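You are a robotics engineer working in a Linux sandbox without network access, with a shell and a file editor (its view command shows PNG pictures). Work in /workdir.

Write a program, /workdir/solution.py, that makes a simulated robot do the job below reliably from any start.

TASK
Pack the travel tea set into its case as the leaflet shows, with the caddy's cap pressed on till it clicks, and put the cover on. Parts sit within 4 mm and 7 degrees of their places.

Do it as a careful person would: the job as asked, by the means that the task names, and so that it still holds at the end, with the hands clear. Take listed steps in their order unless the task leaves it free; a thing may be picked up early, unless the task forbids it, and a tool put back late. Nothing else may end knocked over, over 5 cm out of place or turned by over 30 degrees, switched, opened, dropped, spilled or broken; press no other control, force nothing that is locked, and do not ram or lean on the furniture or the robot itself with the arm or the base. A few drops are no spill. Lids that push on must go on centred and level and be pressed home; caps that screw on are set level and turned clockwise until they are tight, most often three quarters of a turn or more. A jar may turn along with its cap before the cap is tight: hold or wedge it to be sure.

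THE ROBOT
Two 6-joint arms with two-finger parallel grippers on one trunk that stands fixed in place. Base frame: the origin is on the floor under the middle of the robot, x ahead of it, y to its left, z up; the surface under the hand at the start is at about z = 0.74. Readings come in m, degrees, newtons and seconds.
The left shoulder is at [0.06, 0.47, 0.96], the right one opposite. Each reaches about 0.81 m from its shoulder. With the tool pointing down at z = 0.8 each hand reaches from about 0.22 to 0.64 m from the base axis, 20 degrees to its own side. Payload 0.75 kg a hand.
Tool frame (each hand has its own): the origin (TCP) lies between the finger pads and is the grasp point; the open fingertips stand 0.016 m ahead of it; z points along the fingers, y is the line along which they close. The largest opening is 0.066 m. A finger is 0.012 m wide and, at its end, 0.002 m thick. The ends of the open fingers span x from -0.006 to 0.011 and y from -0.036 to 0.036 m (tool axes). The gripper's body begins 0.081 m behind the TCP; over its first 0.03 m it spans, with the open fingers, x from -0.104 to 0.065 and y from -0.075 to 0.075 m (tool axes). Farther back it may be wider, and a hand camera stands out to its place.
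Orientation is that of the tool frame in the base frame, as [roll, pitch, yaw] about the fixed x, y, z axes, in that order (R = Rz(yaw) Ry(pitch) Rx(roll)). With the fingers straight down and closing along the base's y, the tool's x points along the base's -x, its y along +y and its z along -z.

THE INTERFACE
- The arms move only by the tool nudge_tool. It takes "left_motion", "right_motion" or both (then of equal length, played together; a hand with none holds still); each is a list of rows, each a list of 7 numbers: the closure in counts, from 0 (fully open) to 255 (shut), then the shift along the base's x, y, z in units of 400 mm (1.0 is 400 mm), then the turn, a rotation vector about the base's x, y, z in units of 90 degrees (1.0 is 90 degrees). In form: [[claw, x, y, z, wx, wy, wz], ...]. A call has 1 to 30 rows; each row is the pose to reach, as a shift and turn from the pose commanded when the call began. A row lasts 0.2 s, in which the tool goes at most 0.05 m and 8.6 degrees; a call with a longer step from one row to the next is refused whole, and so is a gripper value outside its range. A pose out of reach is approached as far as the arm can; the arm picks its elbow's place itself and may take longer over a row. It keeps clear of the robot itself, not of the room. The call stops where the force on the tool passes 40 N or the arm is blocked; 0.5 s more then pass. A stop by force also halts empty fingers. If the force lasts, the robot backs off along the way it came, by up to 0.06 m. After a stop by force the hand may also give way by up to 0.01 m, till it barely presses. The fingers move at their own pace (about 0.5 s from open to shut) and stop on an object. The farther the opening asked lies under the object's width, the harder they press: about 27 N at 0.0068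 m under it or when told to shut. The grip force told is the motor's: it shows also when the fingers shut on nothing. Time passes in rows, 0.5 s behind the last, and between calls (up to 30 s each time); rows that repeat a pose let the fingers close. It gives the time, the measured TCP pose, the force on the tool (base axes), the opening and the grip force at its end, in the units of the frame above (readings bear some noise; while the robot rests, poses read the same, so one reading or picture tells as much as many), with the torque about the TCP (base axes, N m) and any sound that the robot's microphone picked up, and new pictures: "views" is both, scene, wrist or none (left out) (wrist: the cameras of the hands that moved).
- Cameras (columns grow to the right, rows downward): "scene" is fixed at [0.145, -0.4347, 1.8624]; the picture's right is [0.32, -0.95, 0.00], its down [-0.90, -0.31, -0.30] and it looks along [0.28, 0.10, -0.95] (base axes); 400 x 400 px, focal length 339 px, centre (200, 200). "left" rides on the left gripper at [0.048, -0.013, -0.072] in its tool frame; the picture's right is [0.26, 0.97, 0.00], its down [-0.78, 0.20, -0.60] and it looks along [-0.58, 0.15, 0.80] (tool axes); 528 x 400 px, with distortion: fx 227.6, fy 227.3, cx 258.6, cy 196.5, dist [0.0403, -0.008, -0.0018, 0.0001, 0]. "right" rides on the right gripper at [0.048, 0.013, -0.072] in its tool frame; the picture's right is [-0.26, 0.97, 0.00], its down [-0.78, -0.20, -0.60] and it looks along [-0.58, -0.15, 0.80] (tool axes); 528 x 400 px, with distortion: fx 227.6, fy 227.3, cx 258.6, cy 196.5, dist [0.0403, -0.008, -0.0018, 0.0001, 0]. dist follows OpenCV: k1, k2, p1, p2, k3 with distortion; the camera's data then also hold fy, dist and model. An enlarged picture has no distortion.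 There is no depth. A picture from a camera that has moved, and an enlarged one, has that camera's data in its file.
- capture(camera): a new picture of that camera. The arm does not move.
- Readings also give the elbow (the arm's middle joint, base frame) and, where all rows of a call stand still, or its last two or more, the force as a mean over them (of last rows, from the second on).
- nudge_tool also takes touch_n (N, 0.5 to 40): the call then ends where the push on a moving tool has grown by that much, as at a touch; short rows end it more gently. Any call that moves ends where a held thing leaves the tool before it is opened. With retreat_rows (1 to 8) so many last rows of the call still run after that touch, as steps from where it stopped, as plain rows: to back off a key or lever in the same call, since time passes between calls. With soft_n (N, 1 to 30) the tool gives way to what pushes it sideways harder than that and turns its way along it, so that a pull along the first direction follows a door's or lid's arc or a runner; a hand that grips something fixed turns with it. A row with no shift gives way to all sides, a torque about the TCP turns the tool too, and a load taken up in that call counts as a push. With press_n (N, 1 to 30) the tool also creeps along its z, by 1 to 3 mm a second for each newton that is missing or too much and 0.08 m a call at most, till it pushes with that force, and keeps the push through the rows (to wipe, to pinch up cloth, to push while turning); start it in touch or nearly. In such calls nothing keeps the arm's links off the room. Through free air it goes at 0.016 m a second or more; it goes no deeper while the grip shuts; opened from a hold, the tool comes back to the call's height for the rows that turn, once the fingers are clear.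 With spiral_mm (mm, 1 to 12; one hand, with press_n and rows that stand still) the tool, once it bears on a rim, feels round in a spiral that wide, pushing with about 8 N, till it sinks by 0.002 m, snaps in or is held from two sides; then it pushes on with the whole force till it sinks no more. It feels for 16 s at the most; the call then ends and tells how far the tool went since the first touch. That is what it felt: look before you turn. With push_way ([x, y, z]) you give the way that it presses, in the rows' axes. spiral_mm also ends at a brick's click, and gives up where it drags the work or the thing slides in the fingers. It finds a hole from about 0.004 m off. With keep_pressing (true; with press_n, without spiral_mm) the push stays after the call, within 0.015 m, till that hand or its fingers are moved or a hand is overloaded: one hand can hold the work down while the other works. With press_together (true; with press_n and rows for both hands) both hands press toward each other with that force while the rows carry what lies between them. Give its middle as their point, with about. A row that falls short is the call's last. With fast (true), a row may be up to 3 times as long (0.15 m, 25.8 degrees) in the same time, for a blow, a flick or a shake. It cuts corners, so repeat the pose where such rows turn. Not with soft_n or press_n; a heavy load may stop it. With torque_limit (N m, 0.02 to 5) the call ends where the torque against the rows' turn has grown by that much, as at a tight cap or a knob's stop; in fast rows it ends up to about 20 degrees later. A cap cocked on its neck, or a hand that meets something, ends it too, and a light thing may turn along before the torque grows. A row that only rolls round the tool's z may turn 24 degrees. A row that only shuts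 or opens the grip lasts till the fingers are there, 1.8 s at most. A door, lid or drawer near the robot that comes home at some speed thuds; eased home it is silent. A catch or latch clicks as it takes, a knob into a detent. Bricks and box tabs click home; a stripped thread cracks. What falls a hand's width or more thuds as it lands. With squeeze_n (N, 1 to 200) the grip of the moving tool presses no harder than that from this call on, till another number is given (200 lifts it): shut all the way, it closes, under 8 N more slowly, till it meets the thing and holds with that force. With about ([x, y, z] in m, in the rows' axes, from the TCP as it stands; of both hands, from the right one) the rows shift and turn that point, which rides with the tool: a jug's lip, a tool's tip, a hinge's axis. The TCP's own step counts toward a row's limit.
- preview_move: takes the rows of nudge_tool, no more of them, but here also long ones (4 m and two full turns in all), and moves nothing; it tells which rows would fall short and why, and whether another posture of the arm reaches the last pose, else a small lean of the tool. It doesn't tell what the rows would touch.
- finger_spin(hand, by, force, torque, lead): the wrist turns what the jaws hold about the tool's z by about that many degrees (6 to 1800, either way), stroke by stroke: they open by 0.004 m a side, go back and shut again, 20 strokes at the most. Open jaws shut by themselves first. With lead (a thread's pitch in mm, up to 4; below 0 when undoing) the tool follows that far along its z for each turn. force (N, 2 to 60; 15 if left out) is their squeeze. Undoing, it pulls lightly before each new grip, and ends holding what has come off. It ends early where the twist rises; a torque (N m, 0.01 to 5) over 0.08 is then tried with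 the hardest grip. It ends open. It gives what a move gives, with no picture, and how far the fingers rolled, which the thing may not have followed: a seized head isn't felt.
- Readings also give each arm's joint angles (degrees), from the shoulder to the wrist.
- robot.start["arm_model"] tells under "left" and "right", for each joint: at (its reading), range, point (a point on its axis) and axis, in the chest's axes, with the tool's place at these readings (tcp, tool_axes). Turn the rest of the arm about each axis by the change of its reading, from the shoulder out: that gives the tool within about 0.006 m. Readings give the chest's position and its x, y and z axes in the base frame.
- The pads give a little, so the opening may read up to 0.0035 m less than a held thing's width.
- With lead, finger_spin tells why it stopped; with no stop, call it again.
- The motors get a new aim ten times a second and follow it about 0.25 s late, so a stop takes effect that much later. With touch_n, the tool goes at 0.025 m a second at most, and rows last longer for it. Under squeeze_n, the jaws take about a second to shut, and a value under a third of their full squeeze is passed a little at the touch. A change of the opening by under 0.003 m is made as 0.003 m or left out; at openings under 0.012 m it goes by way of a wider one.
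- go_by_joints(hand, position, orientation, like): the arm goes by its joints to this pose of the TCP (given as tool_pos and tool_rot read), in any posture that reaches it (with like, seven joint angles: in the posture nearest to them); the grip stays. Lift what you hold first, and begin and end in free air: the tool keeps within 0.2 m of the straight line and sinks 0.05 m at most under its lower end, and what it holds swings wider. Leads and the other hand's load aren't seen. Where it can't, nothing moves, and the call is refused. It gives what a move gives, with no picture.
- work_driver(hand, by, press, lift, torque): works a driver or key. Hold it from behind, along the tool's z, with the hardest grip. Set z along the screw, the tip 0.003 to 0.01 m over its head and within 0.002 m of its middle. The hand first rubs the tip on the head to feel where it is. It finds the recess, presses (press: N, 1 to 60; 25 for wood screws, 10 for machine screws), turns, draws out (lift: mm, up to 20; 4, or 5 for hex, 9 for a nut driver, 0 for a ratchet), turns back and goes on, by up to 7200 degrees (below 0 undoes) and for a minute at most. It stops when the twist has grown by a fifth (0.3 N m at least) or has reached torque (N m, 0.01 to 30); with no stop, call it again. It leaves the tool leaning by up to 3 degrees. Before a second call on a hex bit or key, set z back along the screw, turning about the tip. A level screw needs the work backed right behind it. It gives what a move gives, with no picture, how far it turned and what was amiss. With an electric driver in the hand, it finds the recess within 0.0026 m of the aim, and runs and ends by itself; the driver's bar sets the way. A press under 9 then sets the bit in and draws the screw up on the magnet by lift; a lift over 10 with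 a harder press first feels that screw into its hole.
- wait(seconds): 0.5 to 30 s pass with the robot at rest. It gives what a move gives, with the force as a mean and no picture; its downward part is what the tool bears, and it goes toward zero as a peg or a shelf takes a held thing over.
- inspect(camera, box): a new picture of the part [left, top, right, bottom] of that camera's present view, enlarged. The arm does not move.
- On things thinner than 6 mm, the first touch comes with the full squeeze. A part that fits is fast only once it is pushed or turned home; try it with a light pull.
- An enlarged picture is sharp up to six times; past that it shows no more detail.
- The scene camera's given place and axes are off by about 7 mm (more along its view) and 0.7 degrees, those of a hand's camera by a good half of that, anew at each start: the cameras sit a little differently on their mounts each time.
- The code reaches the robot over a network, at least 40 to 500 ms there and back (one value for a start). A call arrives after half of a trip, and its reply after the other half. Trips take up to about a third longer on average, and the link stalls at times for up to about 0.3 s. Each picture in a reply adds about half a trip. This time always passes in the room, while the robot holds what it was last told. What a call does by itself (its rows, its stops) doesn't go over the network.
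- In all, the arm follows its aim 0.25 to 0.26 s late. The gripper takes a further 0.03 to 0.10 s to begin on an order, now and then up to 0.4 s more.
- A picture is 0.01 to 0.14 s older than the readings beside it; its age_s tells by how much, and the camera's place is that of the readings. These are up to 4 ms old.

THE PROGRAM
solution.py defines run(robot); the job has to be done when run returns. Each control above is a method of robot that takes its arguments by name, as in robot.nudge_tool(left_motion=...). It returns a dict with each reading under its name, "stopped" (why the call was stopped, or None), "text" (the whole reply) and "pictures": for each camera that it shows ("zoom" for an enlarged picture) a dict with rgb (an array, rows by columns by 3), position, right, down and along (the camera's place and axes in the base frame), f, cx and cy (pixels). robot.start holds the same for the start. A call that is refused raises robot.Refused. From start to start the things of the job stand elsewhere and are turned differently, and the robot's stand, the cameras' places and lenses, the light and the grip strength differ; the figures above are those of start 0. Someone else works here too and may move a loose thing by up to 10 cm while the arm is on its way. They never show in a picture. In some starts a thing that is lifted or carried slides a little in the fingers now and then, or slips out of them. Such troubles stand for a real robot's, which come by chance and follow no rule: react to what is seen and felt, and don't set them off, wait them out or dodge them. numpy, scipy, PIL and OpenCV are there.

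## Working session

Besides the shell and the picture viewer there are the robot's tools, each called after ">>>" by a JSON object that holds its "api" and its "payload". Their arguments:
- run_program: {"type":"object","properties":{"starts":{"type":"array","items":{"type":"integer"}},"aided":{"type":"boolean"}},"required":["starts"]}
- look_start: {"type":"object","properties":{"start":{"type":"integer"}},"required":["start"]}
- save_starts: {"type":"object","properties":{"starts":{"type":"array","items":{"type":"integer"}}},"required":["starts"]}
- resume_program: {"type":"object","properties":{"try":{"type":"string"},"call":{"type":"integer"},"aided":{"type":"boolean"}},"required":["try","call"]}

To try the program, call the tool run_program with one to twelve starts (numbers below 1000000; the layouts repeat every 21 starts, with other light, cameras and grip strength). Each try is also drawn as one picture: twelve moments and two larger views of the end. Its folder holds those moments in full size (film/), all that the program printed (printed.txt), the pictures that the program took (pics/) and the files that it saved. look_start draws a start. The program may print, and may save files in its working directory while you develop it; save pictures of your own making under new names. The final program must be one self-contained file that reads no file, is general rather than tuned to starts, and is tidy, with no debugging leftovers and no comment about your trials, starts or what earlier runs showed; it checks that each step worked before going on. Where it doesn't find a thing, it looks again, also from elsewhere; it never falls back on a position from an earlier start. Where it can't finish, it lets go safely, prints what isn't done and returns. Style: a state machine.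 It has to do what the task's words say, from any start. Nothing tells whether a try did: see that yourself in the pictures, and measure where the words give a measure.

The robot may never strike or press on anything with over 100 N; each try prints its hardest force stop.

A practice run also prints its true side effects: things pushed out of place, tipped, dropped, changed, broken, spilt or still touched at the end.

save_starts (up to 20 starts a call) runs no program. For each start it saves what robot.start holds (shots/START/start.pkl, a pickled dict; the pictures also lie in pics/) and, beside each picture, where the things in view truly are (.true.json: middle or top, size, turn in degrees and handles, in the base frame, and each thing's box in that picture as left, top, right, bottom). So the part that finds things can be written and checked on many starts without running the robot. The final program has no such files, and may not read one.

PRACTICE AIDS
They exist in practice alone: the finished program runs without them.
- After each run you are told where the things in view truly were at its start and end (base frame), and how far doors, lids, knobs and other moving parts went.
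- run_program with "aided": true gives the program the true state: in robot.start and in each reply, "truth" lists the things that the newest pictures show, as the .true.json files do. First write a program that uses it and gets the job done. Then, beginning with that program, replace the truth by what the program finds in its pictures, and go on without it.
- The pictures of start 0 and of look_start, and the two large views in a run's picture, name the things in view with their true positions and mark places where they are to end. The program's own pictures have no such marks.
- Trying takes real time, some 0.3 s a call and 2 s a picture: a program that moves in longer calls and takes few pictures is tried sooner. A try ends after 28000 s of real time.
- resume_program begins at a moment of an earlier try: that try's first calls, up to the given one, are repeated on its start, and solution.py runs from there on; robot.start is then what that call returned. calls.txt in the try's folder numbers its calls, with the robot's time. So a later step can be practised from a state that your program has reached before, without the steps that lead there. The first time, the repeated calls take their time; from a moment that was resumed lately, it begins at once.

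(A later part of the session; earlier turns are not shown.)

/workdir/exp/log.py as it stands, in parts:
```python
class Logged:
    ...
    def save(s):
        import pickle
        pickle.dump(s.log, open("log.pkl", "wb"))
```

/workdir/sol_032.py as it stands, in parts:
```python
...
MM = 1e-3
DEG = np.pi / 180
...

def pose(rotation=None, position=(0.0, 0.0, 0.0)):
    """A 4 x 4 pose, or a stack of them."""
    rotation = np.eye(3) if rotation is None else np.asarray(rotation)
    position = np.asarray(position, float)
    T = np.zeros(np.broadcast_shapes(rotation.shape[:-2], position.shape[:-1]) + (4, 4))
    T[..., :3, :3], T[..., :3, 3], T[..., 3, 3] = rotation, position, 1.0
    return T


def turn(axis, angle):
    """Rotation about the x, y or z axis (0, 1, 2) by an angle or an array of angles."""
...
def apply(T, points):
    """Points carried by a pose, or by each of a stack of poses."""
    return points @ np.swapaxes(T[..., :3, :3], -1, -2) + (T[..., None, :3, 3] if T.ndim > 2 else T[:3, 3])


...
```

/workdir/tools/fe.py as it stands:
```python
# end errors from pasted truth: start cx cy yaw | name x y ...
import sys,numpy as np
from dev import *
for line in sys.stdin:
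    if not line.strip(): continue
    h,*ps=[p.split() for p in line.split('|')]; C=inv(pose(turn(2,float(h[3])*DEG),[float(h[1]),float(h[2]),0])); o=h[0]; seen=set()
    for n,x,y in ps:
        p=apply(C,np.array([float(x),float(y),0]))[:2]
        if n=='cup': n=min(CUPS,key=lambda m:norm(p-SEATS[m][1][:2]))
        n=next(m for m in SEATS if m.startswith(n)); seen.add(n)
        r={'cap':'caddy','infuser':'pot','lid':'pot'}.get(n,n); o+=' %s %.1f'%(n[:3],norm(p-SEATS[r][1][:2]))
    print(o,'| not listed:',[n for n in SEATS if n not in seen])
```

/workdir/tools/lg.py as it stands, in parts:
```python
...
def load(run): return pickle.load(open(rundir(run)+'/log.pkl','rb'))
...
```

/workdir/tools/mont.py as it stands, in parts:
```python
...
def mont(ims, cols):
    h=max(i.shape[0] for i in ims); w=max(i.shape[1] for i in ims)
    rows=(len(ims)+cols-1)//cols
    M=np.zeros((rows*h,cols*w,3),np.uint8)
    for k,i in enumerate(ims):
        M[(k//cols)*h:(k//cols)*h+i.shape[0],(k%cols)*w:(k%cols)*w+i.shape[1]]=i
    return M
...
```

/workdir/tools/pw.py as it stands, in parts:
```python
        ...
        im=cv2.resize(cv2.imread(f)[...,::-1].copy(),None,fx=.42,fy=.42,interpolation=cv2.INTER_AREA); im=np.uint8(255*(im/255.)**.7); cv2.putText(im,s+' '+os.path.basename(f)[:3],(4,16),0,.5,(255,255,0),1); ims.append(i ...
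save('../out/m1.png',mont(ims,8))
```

>>> {"api": "run_program", "payload": {"starts": [312,313,314,315,316,317,318,319,320,321,322,323]}}

```text
start 312: the program ran to its end; ended at 1026 s after 624 calls; force stops 0; side effects: none; picture: runs/032_start312/film.png
truly, at the start (base frame, m): fitted tea case middle [0.49, -0.145, 0.753], turned -90.0 degrees; clay brewing pot middle [0.58, 0.17, 0.771], turned -90.0 degrees; sharing pitcher middle [0.635, 0.265, 0.775], turned -158.0 degrees; sealed travel caddy middle [0.672, 0.162, 0.771], turned 58.0 degrees; tasting cup middle [0.324, -0.004, 0.757], turned 51.0 degrees; tasting cup middle [0.42, 0.262, 0.765], turned -90.0 degrees; tasting cup middle [0.387, 0.076, 0.765], turned 16.0 degrees; tasting cup middle [0.397, 0.174, 0.765], turned 107.0 degrees; steel infuser middle [0.492, 0.092, 0.766], turned 120.0 degrees; clay pot lid middle [0.497, 0.245, 0.761], turned 28.0 degrees; bamboo tea scoop middle [0.303, 0.199, 0.755], turned 42.0 degrees; bamboo case cover middle [0.456, -0.489, 0.8], turned -47.0 degrees; travel caddy cap middle [0.5, 0.17, 0.756], turned -90.0 degrees; tea ware board middle [0.46, 0.17, 0.744], turned -90.0 degrees; checked towel middle [0.394, 0.5, 0.762], its own corners [[0.302, 0.599, 0.771], [0.302, 0.393, 0.774], [0.489, 0.406, 0.746], [0.5, 0.617, 0.746]], 36% lying open; bamboo washing basket middle [0.5, 0.5, 0.777], turned -90.0 degrees
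truly, at the end (base frame, m): fitted tea case middle [0.49, -0.145, 0.753], turned -90.0 degrees; clay brewing pot middle [0.537, -0.058, 0.773], turned -35.0 degrees; sharing pitcher middle [0.538, -0.149, 0.78], turned 158.0 degrees; sealed travel caddy middle [0.537, -0.237, 0.781], turned -14.0 degrees; tasting cup middle [0.466, -0.044, 0.767], turned 37.0 degrees; tasting cup middle [0.467, -0.112, 0.767], turned -136.0 degrees; tasting cup middle [0.467, -0.179, 0.767], turned -8.0 degrees; tasting cup middle [0.467, -0.248, 0.767], turned 65.0 degrees; steel infuser middle [0.538, -0.056, 0.788], turned 120.0 degrees; clay pot lid middle [0.539, -0.056, 0.813], turned -25.0 degrees; bamboo tea scoop middle [0.419, -0.145, 0.768], turned -90.0 degrees; bamboo case cover middle [0.491, -0.145, 0.81], turned 90.0 degrees; travel caddy cap middle [0.537, -0.237, 0.81], turned -132.0 degrees; checked towel middle [0.394, 0.5, 0.762], its own corners [[0.302, 0.599, 0.771], [0.302, 0.393, 0.774], [0.489, 0.406, 0.746], [0.5, 0.617, 0.746]], 36% lying open; bamboo washing basket middle [0.5, 0.5, 0.777], turned -90.0 degrees
The pitcher has slid in the fingers.
The set is packed and covered.

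start 313: the program ran to its end; ended at 1057 s after 630 calls; force stops 0; side effects: none; picture: runs/032_start313/film.png
truly, at the start (base frame, m): fitted tea case middle [0.473, -0.21, 0.753], turned -85.0 degrees; clay brewing pot middle [0.67, 0.235, 0.763], turned 29.0 degrees; sharing pitcher middle [0.583, 0.3, 0.778], turned 4.0 degrees; sealed travel caddy middle [0.675, 0.13, 0.771], turned 142.0 degrees; tasting cup middle [0.386, 0.091, 0.765], turned -125.0 degrees; tasting cup middle [0.42, 0.262, 0.765], turned -90.0 degrees; tasting cup middle [0.328, 0.01, 0.757], turned 70.0 degrees; tasting cup middle [0.427, 0.181, 0.765], turned 57.0 degrees; steel infuser middle [0.5, 0.078, 0.766], turned -90.0 degrees; clay pot lid middle [0.5, 0.262, 0.761], turned -90.0 degrees; bamboo tea scoop middle [0.289, 0.191, 0.752], turned -103.0 degrees; bamboo case cover middle [0.527, -0.551, 0.8], turned 16.0 degrees; travel caddy cap middle [0.506, 0.152, 0.756], turned 131.0 degrees; tea ware board middle [0.46, 0.17, 0.744], turned -90.0 degrees; checked towel middle [0.394, 0.5, 0.762], its own corners [[0.302, 0.599, 0.771], [0.302, 0.393, 0.774], [0.489, 0.406, 0.746], [0.5, 0.617, 0.746]], 36% lying open; bamboo washing basket middle [0.5, 0.5, 0.777], turned -90.0 degrees
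truly, at the end (base frame, m): fitted tea case middle [0.473, -0.21, 0.753], turned -85.0 degrees; clay brewing pot middle [0.511, -0.117, 0.773], turned -35.0 degrees; sharing pitcher middle [0.521, -0.209, 0.78], turned -24.0 degrees; sealed travel caddy middle [0.53, -0.296, 0.781], turned 134.0 degrees; tasting cup middle [0.44, -0.109, 0.767], turned -141.0 degrees; tasting cup middle [0.445, -0.178, 0.767], turned -125.0 degrees; tasting cup middle [0.453, -0.246, 0.767], turned 40.0 degrees; tasting cup middle [0.458, -0.313, 0.767], turned 11.0 degrees; clay pot lid middle [0.512, -0.116, 0.813], turned -124.0 degrees; bamboo tea scoop middle [0.402, -0.216, 0.768], turned 95.0 degrees; bamboo case cover middle [0.474, -0.209, 0.81], turned 95.0 degrees; travel caddy cap middle [0.53, -0.296, 0.81], turned 76.0 degrees; checked towel middle [0.394, 0.5, 0.762], its own corners [[0.302, 0.599, 0.771], [0.302, 0.393, 0.774], [0.489, 0.406, 0.746], [0.5, 0.617, 0.746]], 36% lying open; bamboo washing basket middle [0.5, 0.5, 0.777], turned -90.0 degrees
The set is packed and covered.

start 314: the program ran to its end; ended at 1119 s after 651 calls; force stops 0; side effects: none; picture: runs/032_start314/film.png
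truly, at the start (base frame, m): fitted tea case middle [0.499, -0.145, 0.753], turned -91.0 degrees; clay brewing pot middle [0.576, 0.074, 0.771], turned -100.0 degrees; sharing pitcher middle [0.591, 0.279, 0.778], turned -20.0 degrees; sealed travel caddy middle [0.677, 0.197, 0.771], turned -111.0 degrees; tasting cup middle [0.42, 0.078, 0.765], turned -90.0 degrees; tasting cup middle [0.42, 0.262, 0.765], turned -90.0 degrees; tasting cup middle [0.42, 0.17, 0.765], turned -90.0 degrees; steel infuser middle [0.579, 0.191, 0.766], turned -144.0 degrees; clay pot lid middle [0.5, 0.262, 0.761], turned -90.0 degrees; bamboo tea scoop middle [0.317, 0.202, 0.755], turned 38.0 degrees; bamboo case cover middle [0.483, -0.548, 0.8], turned -139.0 degrees; travel caddy cap middle [0.5, 0.17, 0.756], turned -90.0 degrees; tea ware board middle [0.46, 0.17, 0.744], turned -90.0 degrees; travel tea set leaflet middle [0.738, -0.143, 0.873], turned -90.0 degrees; checked towel middle [0.394, 0.5, 0.762], its own corners [[0.302, 0.599, 0.771], [0.302, 0.393, 0.774], [0.489, 0.406, 0.746], [0.5, 0.617, 0.746]], 36% lying open; bamboo washing basket middle [0.5, 0.5, 0.777], turned -90.0 degrees
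truly, at the end (base frame, m): fitted tea case middle [0.499, -0.145, 0.753], turned -91.0 degrees; clay brewing pot middle [0.549, -0.057, 0.773], turned -128.0 degrees; sharing pitcher middle [0.548, -0.15, 0.78], turned -41.0 degrees; sealed travel caddy middle [0.545, -0.237, 0.781], turned -166.0 degrees; tasting cup middle [0.477, -0.042, 0.767], turned -107.0 degrees; tasting cup middle [0.477, -0.11, 0.767], turned -137.0 degrees; tasting cup middle [0.475, -0.178, 0.767], turned -146.0 degrees; tasting cup middle [0.474, -0.247, 0.767], turned -127.0 degrees; steel infuser middle [0.549, -0.057, 0.788], turned 141.0 degrees; clay pot lid middle [0.55, -0.056, 0.813], turned -158.0 degrees; bamboo tea scoop middle [0.43, -0.143, 0.768], turned -91.0 degrees; bamboo case cover middle [0.5, -0.144, 0.81], turned -91.0 degrees; travel caddy cap middle [0.545, -0.237, 0.81], turned 166.0 degrees; checked towel middle [0.394, 0.5, 0.762], its own corners [[0.302, 0.599, 0.771], [0.302, 0.393, 0.774], [0.489, 0.406, 0.746], [0.5, 0.617, 0.746]], 36% lying open; bamboo washing basket middle [0.5, 0.5, 0.777], turned -90.0 degrees
The white cup has slid in the fingers.
The black cup has slid in the fingers.
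The set is packed and covered.

start 315: the program ran to its end; ended at 761 s after 443 calls; force stops 0; side effects: none; picture: runs/032_start315/film.png
truly, at the start (base frame, m): fitted tea case middle [0.482, -0.362, 0.753], turned -105.0 degrees; clay brewing pot middle [0.676, 0.064, 0.763], turned 24.0 degrees; sharing pitcher middle [0.581, 0.1, 0.778], turned -126.0 degrees; sealed travel caddy middle [0.598, -0.131, 0.779], turned 46.0 degrees; tasting cup middle [0.433, -0.103, 0.765], turned 92.0 degrees; tasting cup middle [0.42, 0.062, 0.765], turned -90.0 degrees; tasting cup middle [0.313, -0.139, 0.765], turned -67.0 degrees; tasting cup middle [0.42, -0.03, 0.765], turned -90.0 degrees; steel infuser middle [0.5, -0.122, 0.766], turned -90.0 degrees; clay pot lid middle [0.5, 0.062, 0.761], turned -90.0 degrees; bamboo tea scoop middle [0.323, 0.012, 0.755], turned -25.0 degrees; bamboo case cover middle [0.473, -0.697, 0.8], turned 178.0 degrees; travel caddy cap middle [0.497, -0.012, 0.756], turned -4.0 degrees; tea ware board middle [0.46, -0.03, 0.744], turned -90.0 degrees; checked towel middle [0.394, 0.3, 0.762], its own corners [[0.302, 0.399, 0.771], [0.302, 0.193, 0.774], [0.489, 0.206, 0.746], [0.5, 0.417, 0.746]], 36% lying open; bamboo washing basket middle [0.5, 0.3, 0.777], turned -90.0 degrees
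truly, at the end (base frame, m): fitted tea case middle [0.482, -0.362, 0.753], turned -105.0 degrees; clay brewing pot middle [0.55, -0.289, 0.773], turned 39.0 degrees; steel infuser middle [0.551, -0.288, 0.788], turned -132.0 degrees; bamboo case cover middle [0.482, -0.362, 0.81], turned -105.0 degrees; travel caddy cap middle [0.504, -0.463, 0.81], turned -67.0 degrees
The set is packed and covered.

start 316: the program ran to its end; ended at 1151 s after 629 calls; force stops 0; side effects: none; picture: runs/032_start316/film.png
truly, at the start (base frame, m): fitted tea case middle [0.495, -0.158, 0.753], turned -91.0 degrees; clay brewing pot middle [0.678, 0.139, 0.763], turned 75.0 degrees; sharing pitcher middle [0.58, 0.262, 0.778], turned -90.0 degrees; sealed travel caddy middle [0.675, 0.254, 0.771], turned 175.0 degrees; tasting cup middle [0.348, 0.188, 0.765], turned 116.0 degrees; tasting cup middle [0.42, 0.262, 0.765], turned -90.0 degrees; tasting cup middle [0.343, 0.006, 0.76], turned -150.0 degrees; tasting cup middle [0.499, 0.198, 0.765], turned -89.0 degrees; steel infuser middle [0.5, 0.078, 0.766], turned -90.0 degrees; clay pot lid middle [0.5, 0.262, 0.761], turned -90.0 degrees; bamboo tea scoop middle [0.314, 0.113, 0.755], turned 13.0 degrees; bamboo case cover middle [0.44, -0.528, 0.8], turned -120.0 degrees; travel caddy cap middle [0.564, 0.177, 0.756], turned 79.0 degrees; tea ware board middle [0.46, 0.17, 0.744], turned -90.0 degrees; checked towel middle [0.394, 0.5, 0.762], its own corners [[0.302, 0.599, 0.771], [0.302, 0.393, 0.774], [0.489, 0.406, 0.746], [0.5, 0.617, 0.746]], 36% lying open
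truly, at the end (base frame, m): fitted tea case middle [0.495, -0.158, 0.753], turned -91.0 degrees; clay brewing pot middle [0.545, -0.072, 0.773], turned 71.0 degrees; sharing pitcher middle [0.542, -0.162, 0.78], turned -140.0 degrees; sealed travel caddy middle [0.541, -0.25, 0.781], turned 120.0 degrees; tasting cup middle [0.473, -0.056, 0.767], turned 72.0 degrees; tasting cup middle [0.473, -0.124, 0.767], turned -134.0 degrees; tasting cup middle [0.471, -0.191, 0.767], turned -77.0 degrees; tasting cup middle [0.47, -0.259, 0.767], turned -155.0 degrees; steel infuser middle [0.545, -0.07, 0.788], turned -107.0 degrees; clay pot lid middle [0.544, -0.07, 0.813], turned -159.0 degrees; bamboo tea scoop middle [0.422, -0.157, 0.768], turned 90.0 degrees; bamboo case cover middle [0.494, -0.159, 0.81], turned -91.0 degrees; travel caddy cap middle [0.541, -0.25, 0.81], turned -32.0 degrees; checked towel middle [0.394, 0.5, 0.762], its own corners [[0.302, 0.599, 0.771], [0.302, 0.393, 0.774], [0.489, 0.406, 0.746], [0.5, 0.617, 0.746]], 36% lying open; bamboo washing basket middle [0.5, 0.5, 0.777], turned -90.0 degrees; red t-shirt middle [0.599, 0.507, 0.783], its own corners (two of the hem, then the upper outer ends) [[0.518, 0.519, 0.747], [0.607, 0.534, 0.746], [0.618, 0.407, 0.746], [0.545, 0.583, 0.747]], the middle of its top edge [0.687, 0.447, 0.747], 16% lying open
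Held up: stopped in row 6 (right hand): the held thing left the tool; the commanded pose is now the measured one
The white cup has slipped out of the fingers.
The set is packed and covered.

start 317: the program ran to its end; ended at 707 s after 457 calls; force stops 0; side effects: none; picture: runs/032_start317/film.png
truly, at the start (base frame, m): fitted tea case middle [0.48, -0.354, 0.753], turned -86.0 degrees; clay brewing pot middle [0.58, -0.03, 0.771], turned -90.0 degrees; sharing pitcher middle [0.652, -0.014, 0.77], turned -96.0 degrees; sealed travel caddy middle [0.58, -0.122, 0.779], turned -90.0 degrees; tasting cup middle [0.292, -0.198, 0.757], turned -115.0 degrees; tasting cup middle [0.404, 0.052, 0.765], turned 140.0 degrees; tasting cup middle [0.34, -0.122, 0.765], turned -90.0 degrees; tasting cup middle [0.42, -0.03, 0.765], turned -90.0 degrees; steel infuser middle [0.585, 0.069, 0.766], turned -144.0 degrees; clay pot lid middle [0.5, 0.062, 0.761], turned -90.0 degrees; bamboo tea scoop middle [0.34, 0.02, 0.755], turned -90.0 degrees; bamboo case cover middle [0.451, -0.704, 0.8], turned -54.0 degrees; travel caddy cap middle [0.5, -0.03, 0.756], turned -90.0 degrees; checked towel middle [0.394, 0.3, 0.762], its own corners [[0.302, 0.399, 0.771], [0.302, 0.193, 0.774], [0.489, 0.206, 0.746], [0.5, 0.417, 0.746]], 36% lying open; bamboo washing basket middle [0.5, 0.3, 0.777], turned -90.0 degrees; red t-shirt middle [0.599, 0.307, 0.783], its own corners (two of the hem, then the upper outer ends) [[0.518, 0.319, 0.747], [0.607, 0.334, 0.746], [0.618, 0.207, 0.746], [0.545, 0.383, 0.747]], the middle of its top edge [0.687, 0.247, 0.747], 16% lying open
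truly, at the end (base frame, m): fitted tea case middle [0.48, -0.354, 0.753], turned -86.0 degrees; clay brewing pot middle [0.522, -0.262, 0.773], turned -129.0 degrees; sharing pitcher middle [0.527, -0.357, 0.78], turned 150.0 degrees; sealed travel caddy middle [0.534, -0.442, 0.781], turned -120.0 degrees; tasting cup middle [0.45, -0.254, 0.767], turned -141.0 degrees; tasting cup middle [0.454, -0.32, 0.767], turned 131.0 degrees; tasting cup middle [0.459, -0.389, 0.767], turned -137.0 degrees; tasting cup middle [0.464, -0.457, 0.767], turned -97.0 degrees; steel infuser middle [0.522, -0.263, 0.788], turned -168.0 degrees; clay pot lid middle [0.522, -0.264, 0.813], turned -148.0 degrees; bamboo tea scoop middle [0.41, -0.358, 0.768], turned -86.0 degrees; bamboo case cover middle [0.48, -0.354, 0.81], turned 94.0 degrees; travel caddy cap middle [0.534, -0.442, 0.81], turned -144.0 degrees
The scoop has slid in the fingers.
The scoop has slid in the fingers.
The set is packed and covered.

start 318: the program ran to its end; ended at 1193 s after 630 calls; force stops 0; side effects: none; picture: runs/032_start318/film.png
truly, at the start (base frame, m): fitted tea case middle [0.567, -0.213, 0.753], turned -89.0 degrees; clay brewing pot middle [0.64, 0.062, 0.771], turned -141.0 degrees; sharing pitcher middle [0.63, 0.212, 0.778], turned -90.0 degrees; sealed travel caddy middle [0.724, 0.216, 0.771], turned -85.0 degrees; tasting cup middle [0.47, 0.028, 0.765], turned -90.0 degrees; tasting cup middle [0.47, 0.212, 0.765], turned -90.0 degrees; tasting cup middle [0.388, -0.034, 0.761], turned -163.0 degrees; tasting cup middle [0.48, 0.11, 0.765], turned -72.0 degrees; steel infuser middle [0.55, 0.028, 0.766], turned -90.0 degrees; clay pot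 lid middle [0.55, 0.212, 0.761], turned -90.0 degrees; bamboo tea scoop middle [0.412, 0.133, 0.755], turned -91.0 degrees; bamboo case cover middle [0.492, -0.561, 0.8], turned 129.0 degrees; travel caddy cap middle [0.55, 0.12, 0.756], turned -90.0 degrees; tea ware board middle [0.51, 0.12, 0.744], turned -90.0 degrees; checked towel middle [0.444, 0.45, 0.762], its own corners [[0.352, 0.549, 0.771], [0.352, 0.343, 0.774], [0.539, 0.356, 0.746], [0.55, 0.567, 0.746]], 36% lying open
truly, at the end (base frame, m): fitted tea case middle [0.567, -0.213, 0.753], turned -89.0 degrees; clay brewing pot middle [0.613, -0.123, 0.773], turned 120.0 degrees; sharing pitcher middle [0.614, -0.216, 0.78], turned -159.0 degrees; sealed travel caddy middle [0.616, -0.303, 0.781], turned 143.0 degrees; tasting cup middle [0.54, -0.112, 0.767], turned -110.0 degrees; tasting cup middle [0.542, -0.179, 0.767], turned -137.0 degrees; tasting cup middle [0.543, -0.247, 0.767], turned 93.0 degrees; steel infuser middle [0.613, -0.123, 0.788], turned -97.0 degrees; clay pot lid middle [0.614, -0.123, 0.813], turned -144.0 degrees; bamboo tea scoop middle [0.496, -0.213, 0.768], turned -89.0 degrees; bamboo case cover middle [0.568, -0.212, 0.81], turned -89.0 degrees; travel caddy cap middle [0.616, -0.303, 0.81], turned -148.0 degrees; checked towel middle [0.444, 0.45, 0.762], its own corners [[0.352, 0.549, 0.771], [0.352, 0.343, 0.774], [0.539, 0.356, 0.746], [0.55, 0.567, 0.746]], 36% lying open
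The set is packed and covered.

start 319: the program ran to its end; ended at 1406 s after 676 calls; force stops 0; side effects: none; picture: runs/032_start319/film.png
truly, at the start (base frame, m): fitted tea case middle [0.508, -0.169, 0.753], turned -88.0 degrees; clay brewing pot middle [0.595, 0.181, 0.771], turned 164.0 degrees; sharing pitcher middle [0.58, 0.262, 0.778], turned -90.0 degrees; sealed travel caddy middle [0.676, 0.256, 0.771], turned -121.0 degrees; tasting cup middle [0.413, 0.091, 0.765], turned 30.0 degrees; tasting cup middle [0.42, 0.262, 0.765], turned -90.0 degrees; tasting cup middle [0.304, 0.042, 0.765], turned -174.0 degrees; tasting cup middle [0.42, 0.17, 0.765], turned -90.0 degrees; steel infuser middle [0.583, 0.083, 0.766], turned -166.0 degrees; clay pot lid middle [0.5, 0.262, 0.761], turned -90.0 degrees; bamboo tea scoop middle [0.347, 0.194, 0.755], turned -97.0 degrees; bamboo case cover middle [0.451, -0.509, 0.8], turned 42.0 degrees; travel caddy cap middle [0.5, 0.17, 0.756], turned -90.0 degrees; tea ware board middle [0.46, 0.17, 0.744], turned -90.0 degrees; checked towel middle [0.394, 0.5, 0.762], its own corners [[0.302, 0.599, 0.771], [0.302, 0.393, 0.774], [0.489, 0.406, 0.746], [0.5, 0.617, 0.746]], 36% lying open; bamboo washing basket middle [0.5, 0.5, 0.777], turned -90.0 degrees
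truly, at the end (base frame, m): fitted tea case middle [0.508, -0.169, 0.753], turned -88.0 degrees; clay brewing pot middle [0.552, -0.078, 0.773], turned 149.0 degrees; sharing pitcher middle [0.556, -0.171, 0.78], turned -139.0 degrees; sealed travel caddy middle [0.559, -0.259, 0.781], turned 170.0 degrees; tasting cup middle [0.48, -0.067, 0.767], turned 8.0 degrees; tasting cup middle [0.482, -0.136, 0.767], turned -137.0 degrees; tasting cup middle [0.486, -0.204, 0.767], turned 148.0 degrees; tasting cup middle [0.487, -0.273, 0.767], turned -126.0 degrees; steel infuser middle [0.551, -0.08, 0.788], turned 128.0 degrees; clay pot lid middle [0.551, -0.079, 0.813], turned -160.0 degrees; bamboo tea scoop middle [0.437, -0.172, 0.768], turned -87.0 degrees; bamboo case cover middle [0.508, -0.17, 0.81], turned 92.0 degrees; travel caddy cap middle [0.559, -0.259, 0.81], turned -174.0 degrees; bamboo washing basket middle [0.5, 0.5, 0.777], turned -90.0 degrees
The green cup has slid in the fingers.
The blue cup has slid in the fingers.
The set is packed and covered.

start 320: the program ran to its end; ended at 964 s after 557 calls; force stops 0; side effects: none; picture: runs/032_start320/film.png
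truly, at the start (base frame, m): fitted tea case middle [0.465, -0.171, 0.753], turned 0.0 degrees; clay brewing pot middle [0.669, 0.265, 0.763], turned -90.0 degrees; sharing pitcher middle [0.666, 0.175, 0.77], turned -61.0 degrees; sealed travel caddy middle [0.58, 0.078, 0.779], turned -90.0 degrees; tasting cup middle [0.42, 0.078, 0.765], turned -90.0 degrees; tasting cup middle [0.42, 0.262, 0.765], turned -90.0 degrees; tasting cup middle [0.275, 0.101, 0.76], turned 110.0 degrees; tasting cup middle [0.463, 0.167, 0.765], turned 8.0 degrees; steel infuser middle [0.5, 0.078, 0.766], turned -90.0 degrees; clay pot lid middle [0.5, 0.262, 0.761], turned -90.0 degrees; bamboo tea scoop middle [0.36, 0.175, 0.755], turned 146.0 degrees; bamboo case cover middle [0.437, -0.543, 0.8], turned -52.0 degrees; travel caddy cap middle [0.569, 0.141, 0.756], turned -93.0 degrees; tea ware board middle [0.46, 0.17, 0.744], turned -90.0 degrees
truly, at the end (base frame, m): fitted tea case middle [0.465, -0.171, 0.753], turned 0.0 degrees; clay brewing pot middle [0.377, -0.123, 0.773], turned -143.0 degrees; sharing pitcher middle [0.471, -0.126, 0.78], turned -114.0 degrees; sealed travel caddy middle [0.557, -0.125, 0.781], turned -115.0 degrees; tasting cup middle [0.363, -0.195, 0.767], turned -75.0 degrees; tasting cup middle [0.43, -0.195, 0.767], turned -141.0 degrees; tasting cup middle [0.5, -0.196, 0.767], turned 67.0 degrees; steel infuser middle [0.378, -0.124, 0.788], turned -96.0 degrees; clay pot lid middle [0.378, -0.124, 0.813], turned -157.0 degrees; bamboo tea scoop middle [0.466, -0.242, 0.768], turned 180.0 degrees; bamboo case cover middle [0.464, -0.172, 0.81], turned 0.0 degrees; travel caddy cap middle [0.557, -0.125, 0.81], turned -133.0 degrees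; checked towel middle [0.394, 0.5, 0.762], its own corners [[0.302, 0.599, 0.771], [0.302, 0.393, 0.774], [0.489, 0.406, 0.746], [0.5, 0.617, 0.746]], 36% lying open; bamboo washing basket middle [0.5, 0.5, 0.777], turned -90.0 degrees; red t-shirt middle [0.599, 0.507, 0.783], its own corners (two of the hem, then the upper outer ends) [[0.518, 0.519, 0.747], [0.607, 0.534, 0.746], [0.618, 0.407, 0.746], [0.545, 0.583, 0.747]], the middle of its top edge [0.687, 0.447, 0.747], 16% lying open
The white cup has slid in the fingers.
The set is packed and covered.

start 321: the program ran to its end; ended at 1027 s after 607 calls; force stops 0; side effects: none; picture: runs/032_start321/film.png
truly, at the start (base frame, m): fitted tea case middle [0.505, -0.137, 0.753], turned -93.0 degrees; clay brewing pot middle [0.674, 0.12, 0.763], turned -159.0 degrees; sharing pitcher middle [0.61, 0.303, 0.778], turned -147.0 degrees; sealed travel caddy middle [0.673, 0.217, 0.771], turned -109.0 degrees; tasting cup middle [0.442, 0.071, 0.765], turned 151.0 degrees; tasting cup middle [0.42, 0.262, 0.765], turned -90.0 degrees; tasting cup middle [0.349, 0.126, 0.765], turned -79.0 degrees; tasting cup middle [0.42, 0.17, 0.765], turned -90.0 degrees; steel infuser middle [0.536, 0.069, 0.766], turned -122.0 degrees; clay pot lid middle [0.5, 0.262, 0.761], turned -90.0 degrees; bamboo tea scoop middle [0.309, 0.243, 0.755], turned 54.0 degrees; bamboo case cover middle [0.443, -0.489, 0.8], turned -16.0 degrees; travel caddy cap middle [0.488, 0.183, 0.756], turned -67.0 degrees; tea ware board middle [0.46, 0.17, 0.744], turned -90.0 degrees; checked towel middle [0.394, 0.5, 0.762], its own corners [[0.302, 0.599, 0.771], [0.302, 0.393, 0.774], [0.489, 0.406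, 0.746], [0.5, 0.617, 0.746]], 36% lying open; bamboo washing basket middle [0.5, 0.5, 0.777], turned -90.0 degrees
truly, at the end (base frame, m): fitted tea case middle [0.505, -0.137, 0.753], turned -93.0 degrees; clay brewing pot middle [0.557, -0.051, 0.773], turned 164.0 degrees; sharing pitcher middle [0.552, -0.144, 0.78], turned -147.0 degrees; sealed travel caddy middle [0.548, -0.231, 0.781], turned -134.0 degrees; tasting cup middle [0.486, -0.033, 0.767], turned 136.0 degrees; tasting cup middle [0.484, -0.101, 0.767], turned -136.0 degrees; tasting cup middle [0.479, -0.169, 0.767], turned -125.0 degrees; tasting cup middle [0.476, -0.239, 0.767], turned -143.0 degrees; steel infuser middle [0.555, -0.051, 0.788], turned -155.0 degrees; clay pot lid middle [0.555, -0.051, 0.813], turned -157.0 degrees; bamboo tea scoop middle [0.434, -0.133, 0.768], turned 87.0 degrees; bamboo case cover middle [0.505, -0.138, 0.81], turned 87.0 degrees; travel caddy cap middle [0.548, -0.231, 0.81], turned -155.0 degrees; checked towel middle [0.394, 0.5, 0.762], its own corners [[0.302, 0.599, 0.771], [0.302, 0.393, 0.774], [0.489, 0.406, 0.746], [0.5, 0.617, 0.746]], 36% lying open; bamboo washing basket middle [0.5, 0.5, 0.777], turned -90.0 degrees
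The white cup has slid in the fingers.
The black cup has slid in the fingers.
The lid has slid in the fingers.
The set is packed and covered.

start 322: the program ran to its end; ended at 1020 s after 606 calls; force stops 0; side effects: none; picture: runs/032_start322/film.png
truly, at the start (base frame, m): fitted tea case middle [0.475, -0.103, 0.753], turned 171.0 degrees; clay brewing pot middle [0.58, 0.27, 0.771], turned -90.0 degrees; sharing pitcher middle [0.679, 0.386, 0.77], turned -147.0 degrees; sealed travel caddy middle [0.58, 0.178, 0.779], turned -90.0 degrees; tasting cup middle [0.501, 0.146, 0.765], turned 47.0 degrees; tasting cup middle [0.42, 0.362, 0.765], turned -90.0 degrees; tasting cup middle [0.582, 0.11, 0.757], turned -107.0 degrees; tasting cup middle [0.392, 0.294, 0.765], turned 103.0 degrees; steel infuser middle [0.671, 0.292, 0.758], turned -163.0 degrees; clay pot lid middle [0.494, 0.337, 0.761], turned 145.0 degrees; bamboo tea scoop middle [0.34, 0.32, 0.755], turned -90.0 degrees; bamboo case cover middle [0.475, -0.451, 0.8], turned -117.0 degrees; travel caddy cap middle [0.508, 0.227, 0.756], turned -98.0 degrees; tea ware board middle [0.46, 0.27, 0.744], turned -90.0 degrees; checked towel middle [0.394, 0.6, 0.762], its own corners [[0.302, 0.699, 0.771], [0.302, 0.493, 0.774], [0.489, 0.506, 0.746], [0.5, 0.717, 0.746]], 36% lying open; bamboo washing basket middle [0.5, 0.6, 0.777], turned -90.0 degrees
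truly, at the end (base frame, m): fitted tea case middle [0.475, -0.103, 0.753], turned 171.0 degrees; clay brewing pot middle [0.554, -0.165, 0.773], turned -145.0 degrees; sharing pitcher middle [0.464, -0.149, 0.78], turned 91.0 degrees; tasting cup middle [0.58, -0.096, 0.767], turned -26.0 degrees; tasting cup middle [0.511, -0.086, 0.767], turned -156.0 degrees; tasting cup middle [0.445, -0.075, 0.767], turned -85.0 degrees; steel infuser middle [0.556, -0.165, 0.788], turned 165.0 degrees; clay pot lid middle [0.555, -0.164, 0.813], turned 75.0 degrees; bamboo tea scoop middle [0.486, -0.034, 0.768], turned 171.0 degrees; bamboo case cover middle [0.474, -0.104, 0.81], turned 171.0 degrees; checked towel middle [0.394, 0.6, 0.762], its own corners [[0.302, 0.699, 0.771], [0.302, 0.493, 0.774], [0.489, 0.506, 0.746], [0.5, 0.717, 0.746]], 36% lying open; bamboo washing basket middle [0.5, 0.6, 0.777], turned -90.0 degrees; red t-shirt middle [0.599, 0.607, 0.783], its own corners (two of the hem, then the upper outer ends) [[0.518, 0.619, 0.747], [0.607, 0.634, 0.746], [0.618, 0.507, 0.746], [0.545, 0.683, 0.747]], the middle of its top edge [0.687, 0.547, 0.747], 16% lying open
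The blue cup has slid in the fingers.
The set is packed and covered.

start 323: the program ran to its end; ended at 1165 s after 647 calls; force stops 0; side effects: none; picture: runs/032_start323/film.png
truly, at the start (base frame, m): fitted tea case middle [0.504, -0.163, 0.753], turned -90.0 degrees; clay brewing pot middle [0.58, 0.17, 0.771], turned -90.0 degrees; sharing pitcher middle [0.676, 0.252, 0.77], turned 112.0 degrees; sealed travel caddy middle [0.664, 0.147, 0.771], turned -158.0 degrees; tasting cup middle [0.472, 0.076, 0.765], turned -153.0 degrees; tasting cup middle [0.42, 0.262, 0.765], turned -90.0 degrees; tasting cup middle [0.316, 0.102, 0.765], turned -65.0 degrees; tasting cup middle [0.4, 0.193, 0.765], turned -91.0 degrees; steel infuser middle [0.55, 0.078, 0.766], turned -20.0 degrees; clay pot lid middle [0.533, 0.266, 0.761], turned -39.0 degrees; bamboo tea scoop middle [0.34, 0.22, 0.755], turned -90.0 degrees; bamboo case cover middle [0.537, -0.519, 0.8], turned -160.0 degrees; travel caddy cap middle [0.464, 0.157, 0.756], turned 94.0 degrees; tea ware board middle [0.46, 0.17, 0.744], turned -90.0 degrees; checked towel middle [0.394, 0.5, 0.762], its own corners [[0.302, 0.599, 0.771], [0.302, 0.393, 0.774], [0.489, 0.406, 0.746], [0.5, 0.617, 0.746]], 36% lying open; bamboo washing basket middle [0.5, 0.5, 0.777], turned -90.0 degrees
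truly, at the end (base frame, m): fitted tea case middle [0.505, -0.163, 0.753], turned -90.0 degrees; clay brewing pot middle [0.552, -0.075, 0.773], turned -126.0 degrees; sharing pitcher middle [0.55, -0.168, 0.78], turned 52.0 degrees; sealed travel caddy middle [0.552, -0.255, 0.781], turned 122.0 degrees; tasting cup middle [0.482, -0.062, 0.767], turned -160.0 degrees; tasting cup middle [0.481, -0.128, 0.767], turned -135.0 degrees; tasting cup middle [0.481, -0.197, 0.767], turned -86.0 degrees; tasting cup middle [0.481, -0.265, 0.767], turned -126.0 degrees; steel infuser middle [0.551, -0.075, 0.788], turned -78.0 degrees; clay pot lid middle [0.552, -0.075, 0.813], turned -97.0 degrees; bamboo tea scoop middle [0.435, -0.162, 0.768], turned -90.0 degrees; bamboo case cover middle [0.505, -0.164, 0.81], turned -90.0 degrees; travel caddy cap middle [0.552, -0.255, 0.81], turned 25.0 degrees; checked towel middle [0.394, 0.5, 0.762], its own corners [[0.302, 0.599, 0.771], [0.302, 0.393, 0.774], [0.489, 0.406, 0.746], [0.5, 0.617, 0.746]], 36% lying open; bamboo washing basket middle [0.5, 0.5, 0.777], turned -90.0 degrees
The blue cup has slid in the fingers.
The caddy has slid in the fingers.
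The set is packed and covered.
```

```bash
cd /workdir/tools; python fe.py <<'E'
312 490 -145 -90|pot 537 -58|pit 538 -149|cad 537 -237|cup 466 -44|cup 467 -112|cup 467 -179|cup 467 -248|inf 538 -56|lid 539 -56|sco 419 -145|cov 491 -145|cap 537 -237
313 473 -210 -85|pot 511 -117|pit 521 -209|cad 530 -296|cup 440 -109|cup 445 -178|cup 453 -246|cup 458 -313|lid 512 -116|sco 402 -216|cov 474 -209|cap 530 -296
314 499 -145 -91|pot 549 -57|pit 548 -150|cad 545 -237|cup 477 -42|cup 477 -110|cup 475 -178|cup 474 -247|inf 549 -57|lid 550 -56|sco 430 -143|cov 500 -144|cap 545 -237
315 482 -362 -105|pot 550 -289|inf 551 -288|cov 482 -362|cap 504 -463
316 495 -158 -91|pot 545 -72|pit 542 -162|cad 541 -250|cup 473 -56|cup 473 -124|cup 471 -191|cup 470 -259|inf 545 -70|lid 544 -70|sco 422 -157|cov 494 -159|cap 541 -250
317 480 -354 -86|pot 522 -262|pit 527 -357|cad 534 -442|cup 450 -254|cup 454 -320|cup 459 -389|cup 464 -457|inf 522 -263|lid 522 -264|sco 410 -358|cov 480 -354|cap 534 -442
318 567 -213 -89|pot 613 -123|pit 614 -216|cad 616 -303|cup 540 -112|cup 542 -179|cup 543 -247|inf 613 -123|lid 614 -123|sco 496 -213|cov 568 -212|cap 616 -303
319 508 -169 -88|pot 552 -78|pit 556 -171|cad 559 -259|cup 480 -67|cup 482 -136|cup 486 -204|cup 487 -273|inf 551 -80|lid 551 -79|sco 437 -172|cov 508 -170|cap 559 -259
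320 465 -171 0|pot 377 -123|pit 471 -126|cad 557 -125|cup 363 -195|cup 430 -195|cup 500 -196|inf 378 -124|lid 378 -124|sco 466 -242|cov 464 -172|cap 557 -125
321 505 -137 -93|pot 557 -51|pit 552 -144|cad 548 -231|cup 486 -33|cup 484 -101|cup 479 -169|cup 476 -239|inf 555 -51|lid 555 -51|sco 434 -133|cov 505 -138|cap 548 -231
322 475 -103 171|pot 554 -165|pit 464 -149|cup 580 -96|cup 511 -86|cup 445 -75|inf 556 -165|lid 555 -164|sco 486 -34|cov 474 -104
323 505 -163 -90|pot 552 -75|pit 550 -168|cad 552 -255|cup 482 -62|cup 481 -128|cup 481 -197|cup 481 -265|inf 551 -75|lid 552 -75|sco 435 -162|cov 505 -164|cap 552 -255
E
python - <<'E'
import glob,os; from dev import *
def files(s,h=''): return sorted(glob.glob(f'/workdir/runs/032_start{s}/pics/*{h}.png'),key=lambda f:int(os.path.basename(f).split('_')[0]))
def pic(f):
    im=np.uint8(255*(cv2.imread(f)[...,::-1]/255.)**.7); cv2.putText(im,f.split('start')[1][:3]+' '+os.path.basename(f)[:-4],(4,16),0,.5,(255,255,0),1); return im
def best(s):
    # the late picture with the most of the case's far and near ends in view
    import json
    C={313:(.473,-.21,-85),315:(.482,-.362,-105),318:(.567,-.213,-89),320:(.465,-.171,0),322:(.475,-.103,171)}[s]; T=pose(turn(2,C[2]*DEG),[C[0],C[1],.74])
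    P=apply(T,np.array([[102,-24,44],[92,47,78],[34,-24,44],[5,47,70]])*MM); out=[]
    for f in files(s)[-45:-8]:
        j=json.load(open(f[:-4]+'.json')); c=(P-j['position'])@np.array([j['right'],j['down'],j['along']]).T; uv=c[:,:2]/c[:,2:]*j['f']+[j['cx'],j['cy']]
        ok=(c[:,2]>0)&(np.abs(uv[:,0]-264)<np.where(uv[:,1]<130,240,90))&(uv[:,1]>15)&(uv[:,1]<350); out.append((ok.sum(),f))
    top=max(o[0] for o in out); return [f for n,f in out if n==top][-1]
ims=[pic(best(s)) for s in (315,318,320,322)]+[pic(files(315)[-9]),pic(files(313)[-9])]
save('../out/m1.png',mont(ims,3))
E
```

```text
312 pot 1.0 pit 1.4 cad 0.0 gre 1.0 blu 1.3 whi 0.8 bla 1.3 inf 1.4 lid 2.2 sco 0.5 cov 1.0 cap 0.0 | not listed: []
313 pot 1.7 pit 2.0 cad 2.7 gre 1.5 blu 1.3 whi 0.7 bla 0.7 lid 2.2 sco 0.3 cov 1.4 cap 2.7 | not listed: ['infuser']
314 pot 1.7 pit 2.2 cad 1.0 gre 0.6 blu 1.3 whi 0.7 bla 0.7 inf 1.7 lid 3.1 sco 2.6 cov 1.4 cap 1.0 | not listed: []
315 pot 0.2 inf 1.4 cov 0.0 cap 0.4 | not listed: ['scoop', 'green cup', 'blue cup', 'white cup', 'black cup', 'pitcher', 'caddy', 'lid']
316 pot 1.9 pit 1.8 cad 1.0 gre 0.4 blu 1.3 whi 0.7 bla 0.8 inf 1.7 lid 1.0 sco 1.5 cov 1.4 cap 1.0 | not listed: []
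317 pot 1.6 pit 1.3 cad 0.9 gre 0.9 blu 1.7 whi 0.7 bla 0.7 inf 1.3 lid 1.6 sco 1.7 cov 0.0 cap 0.9 | not listed: []
318 pot 1.3 pit 1.2 cad 1.2 gre 1.5 blu 0.7 whi 0.9 inf 1.3 lid 2.0 sco 1.3 cov 1.4 cap 1.2 | not listed: ['black cup']
319 pot 1.4 pit 1.6 cad 0.9 gre 1.1 blu 1.0 whi 0.6 bla 1.5 inf 1.1 lid 1.0 sco 0.7 cov 1.0 cap 0.9 | not listed: []
320 pot 1.0 pit 2.2 cad 1.0 gre 0.2 blu 1.0 whi 1.6 inf 1.0 lid 1.0 sco 1.1 cov 1.4 cap 1.0 | not listed: ['black cup']
321 pot 0.7 pit 0.6 cad 0.9 gre 1.1 blu 1.3 whi 0.8 bla 1.4 inf 1.6 lid 1.6 sco 0.5 cov 1.0 cap 0.9 | not listed: []
322 pot 1.9 pit 1.3 gre 0.8 blu 1.8 whi 0.8 inf 2.3 lid 0.9 sco 1.6 cov 1.4 | not listed: ['black cup', 'caddy', 'cap']
323 pot 0.0 pit 2.0 cad 0.0 gre 1.3 blu 1.0 whi 0.2 bla 0.2 inf 1.0 lid 0.0 sco 1.8 cov 1.0 cap 0.0 | not listed: []
```

View /workdir/out/m1.png

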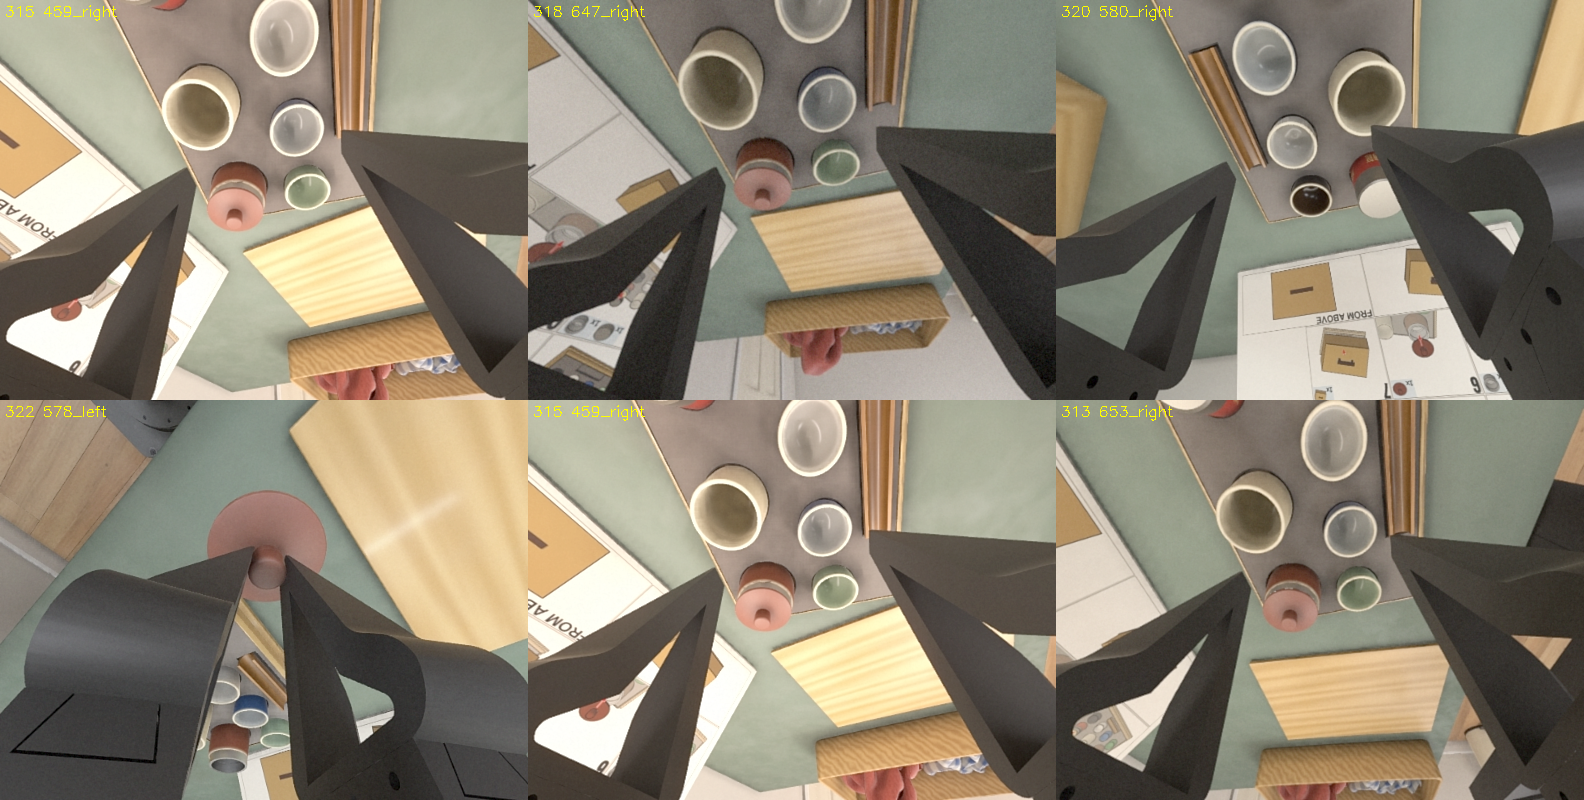

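View /workdir/runs/032_start315/film.png

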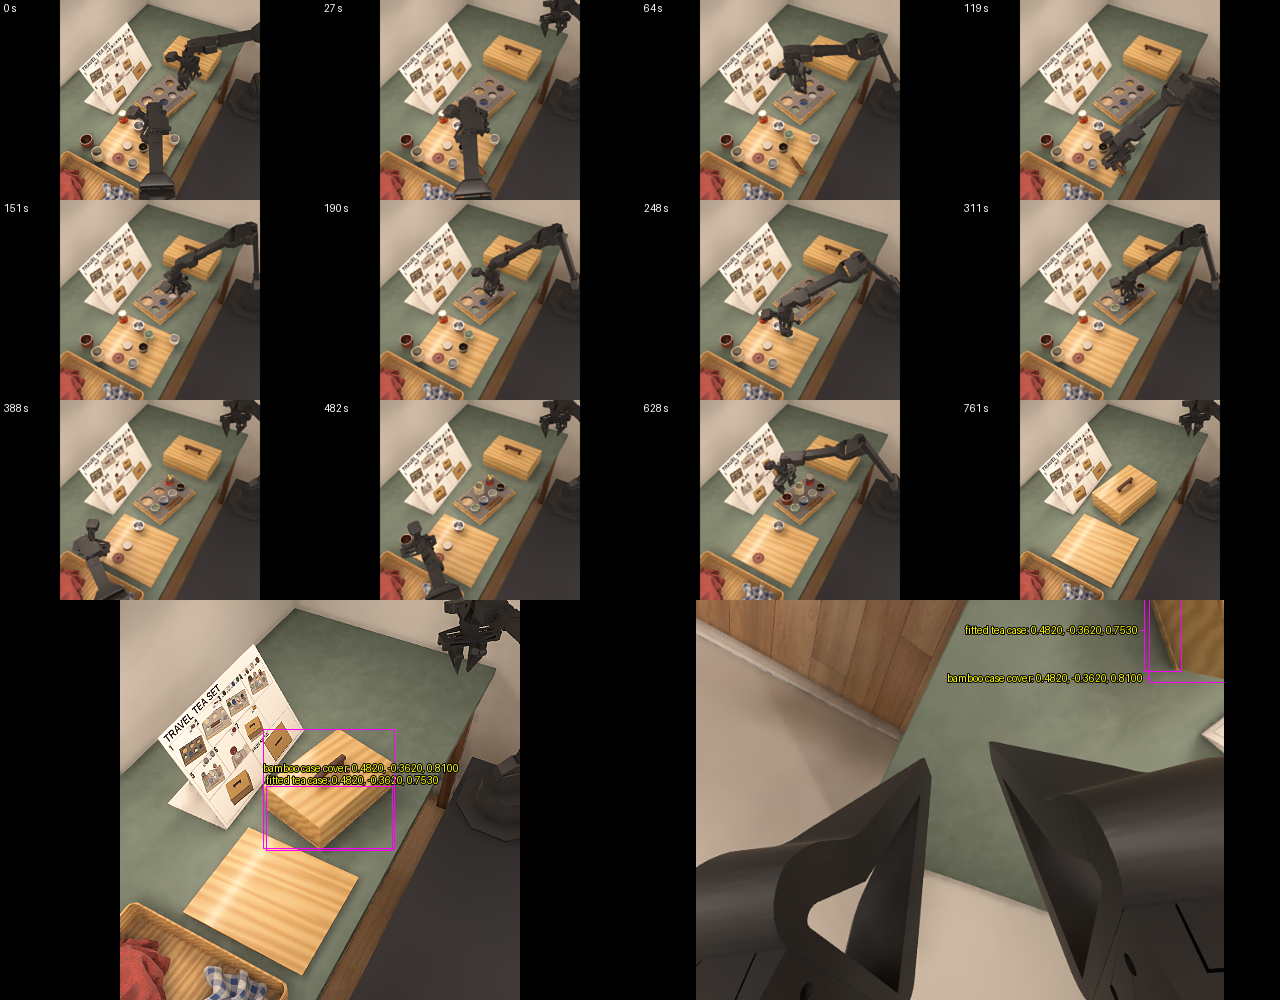

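```bash
cd /workdir/tools; cat > px.py <<'E'
# px.py RUN "start cx cy yaw [x y z of a point in the case]"...: the last open-handed picture that shows that point near its middle
import sys,glob,os,json; from dev import *
ims=[]
for a in sys.argv[2:]:
    s,*v=a.split(); v=list(map(float,v)); T=pose(turn(2,v[2]*DEG),[v[0]*MM,v[1]*MM,.74]); P=apply(T,np.array(v[3:6] or [97,5,50])*MM)
    fs=sorted(glob.glob(f'/workdir/runs/{sys.argv[1]}_start{s}/pics/*t.png'),key=lambda f:int(os.path.basename(f).split('_')[0])); ok=[]
    for f in fs[:-8]:
        j=json.load(open(f[:-4]+'.json')); c=np.array([j['right'],j['down'],j['along']])@(P-j['position']); uv=c[:2]/c[2]*j['f']+[j['cx'],j['cy']]
        if 0<c[2]<.22 and abs(uv[0]-264)<170 and 25<uv[1]<170: ok.append(f)
    for f in ok[-1:]:
        im=np.uint8(255*(cv2.imread(f)[...,::-1]/255.)**.7); cv2.putText(im,s+' '+os.path.basename(f)[:-4],(4,16),0,.5,(255,255,0),1); ims.append(im)
save('../out/m1.png',mont(ims,3))
E
python px.py 032 "318 567 -213 -89 102 -24 44" "322 475 -103 171" "315 482 -362 -105 102 -24 44"; cmp ../solution.py ../sol_032.py && echo same
```

```text
same
```

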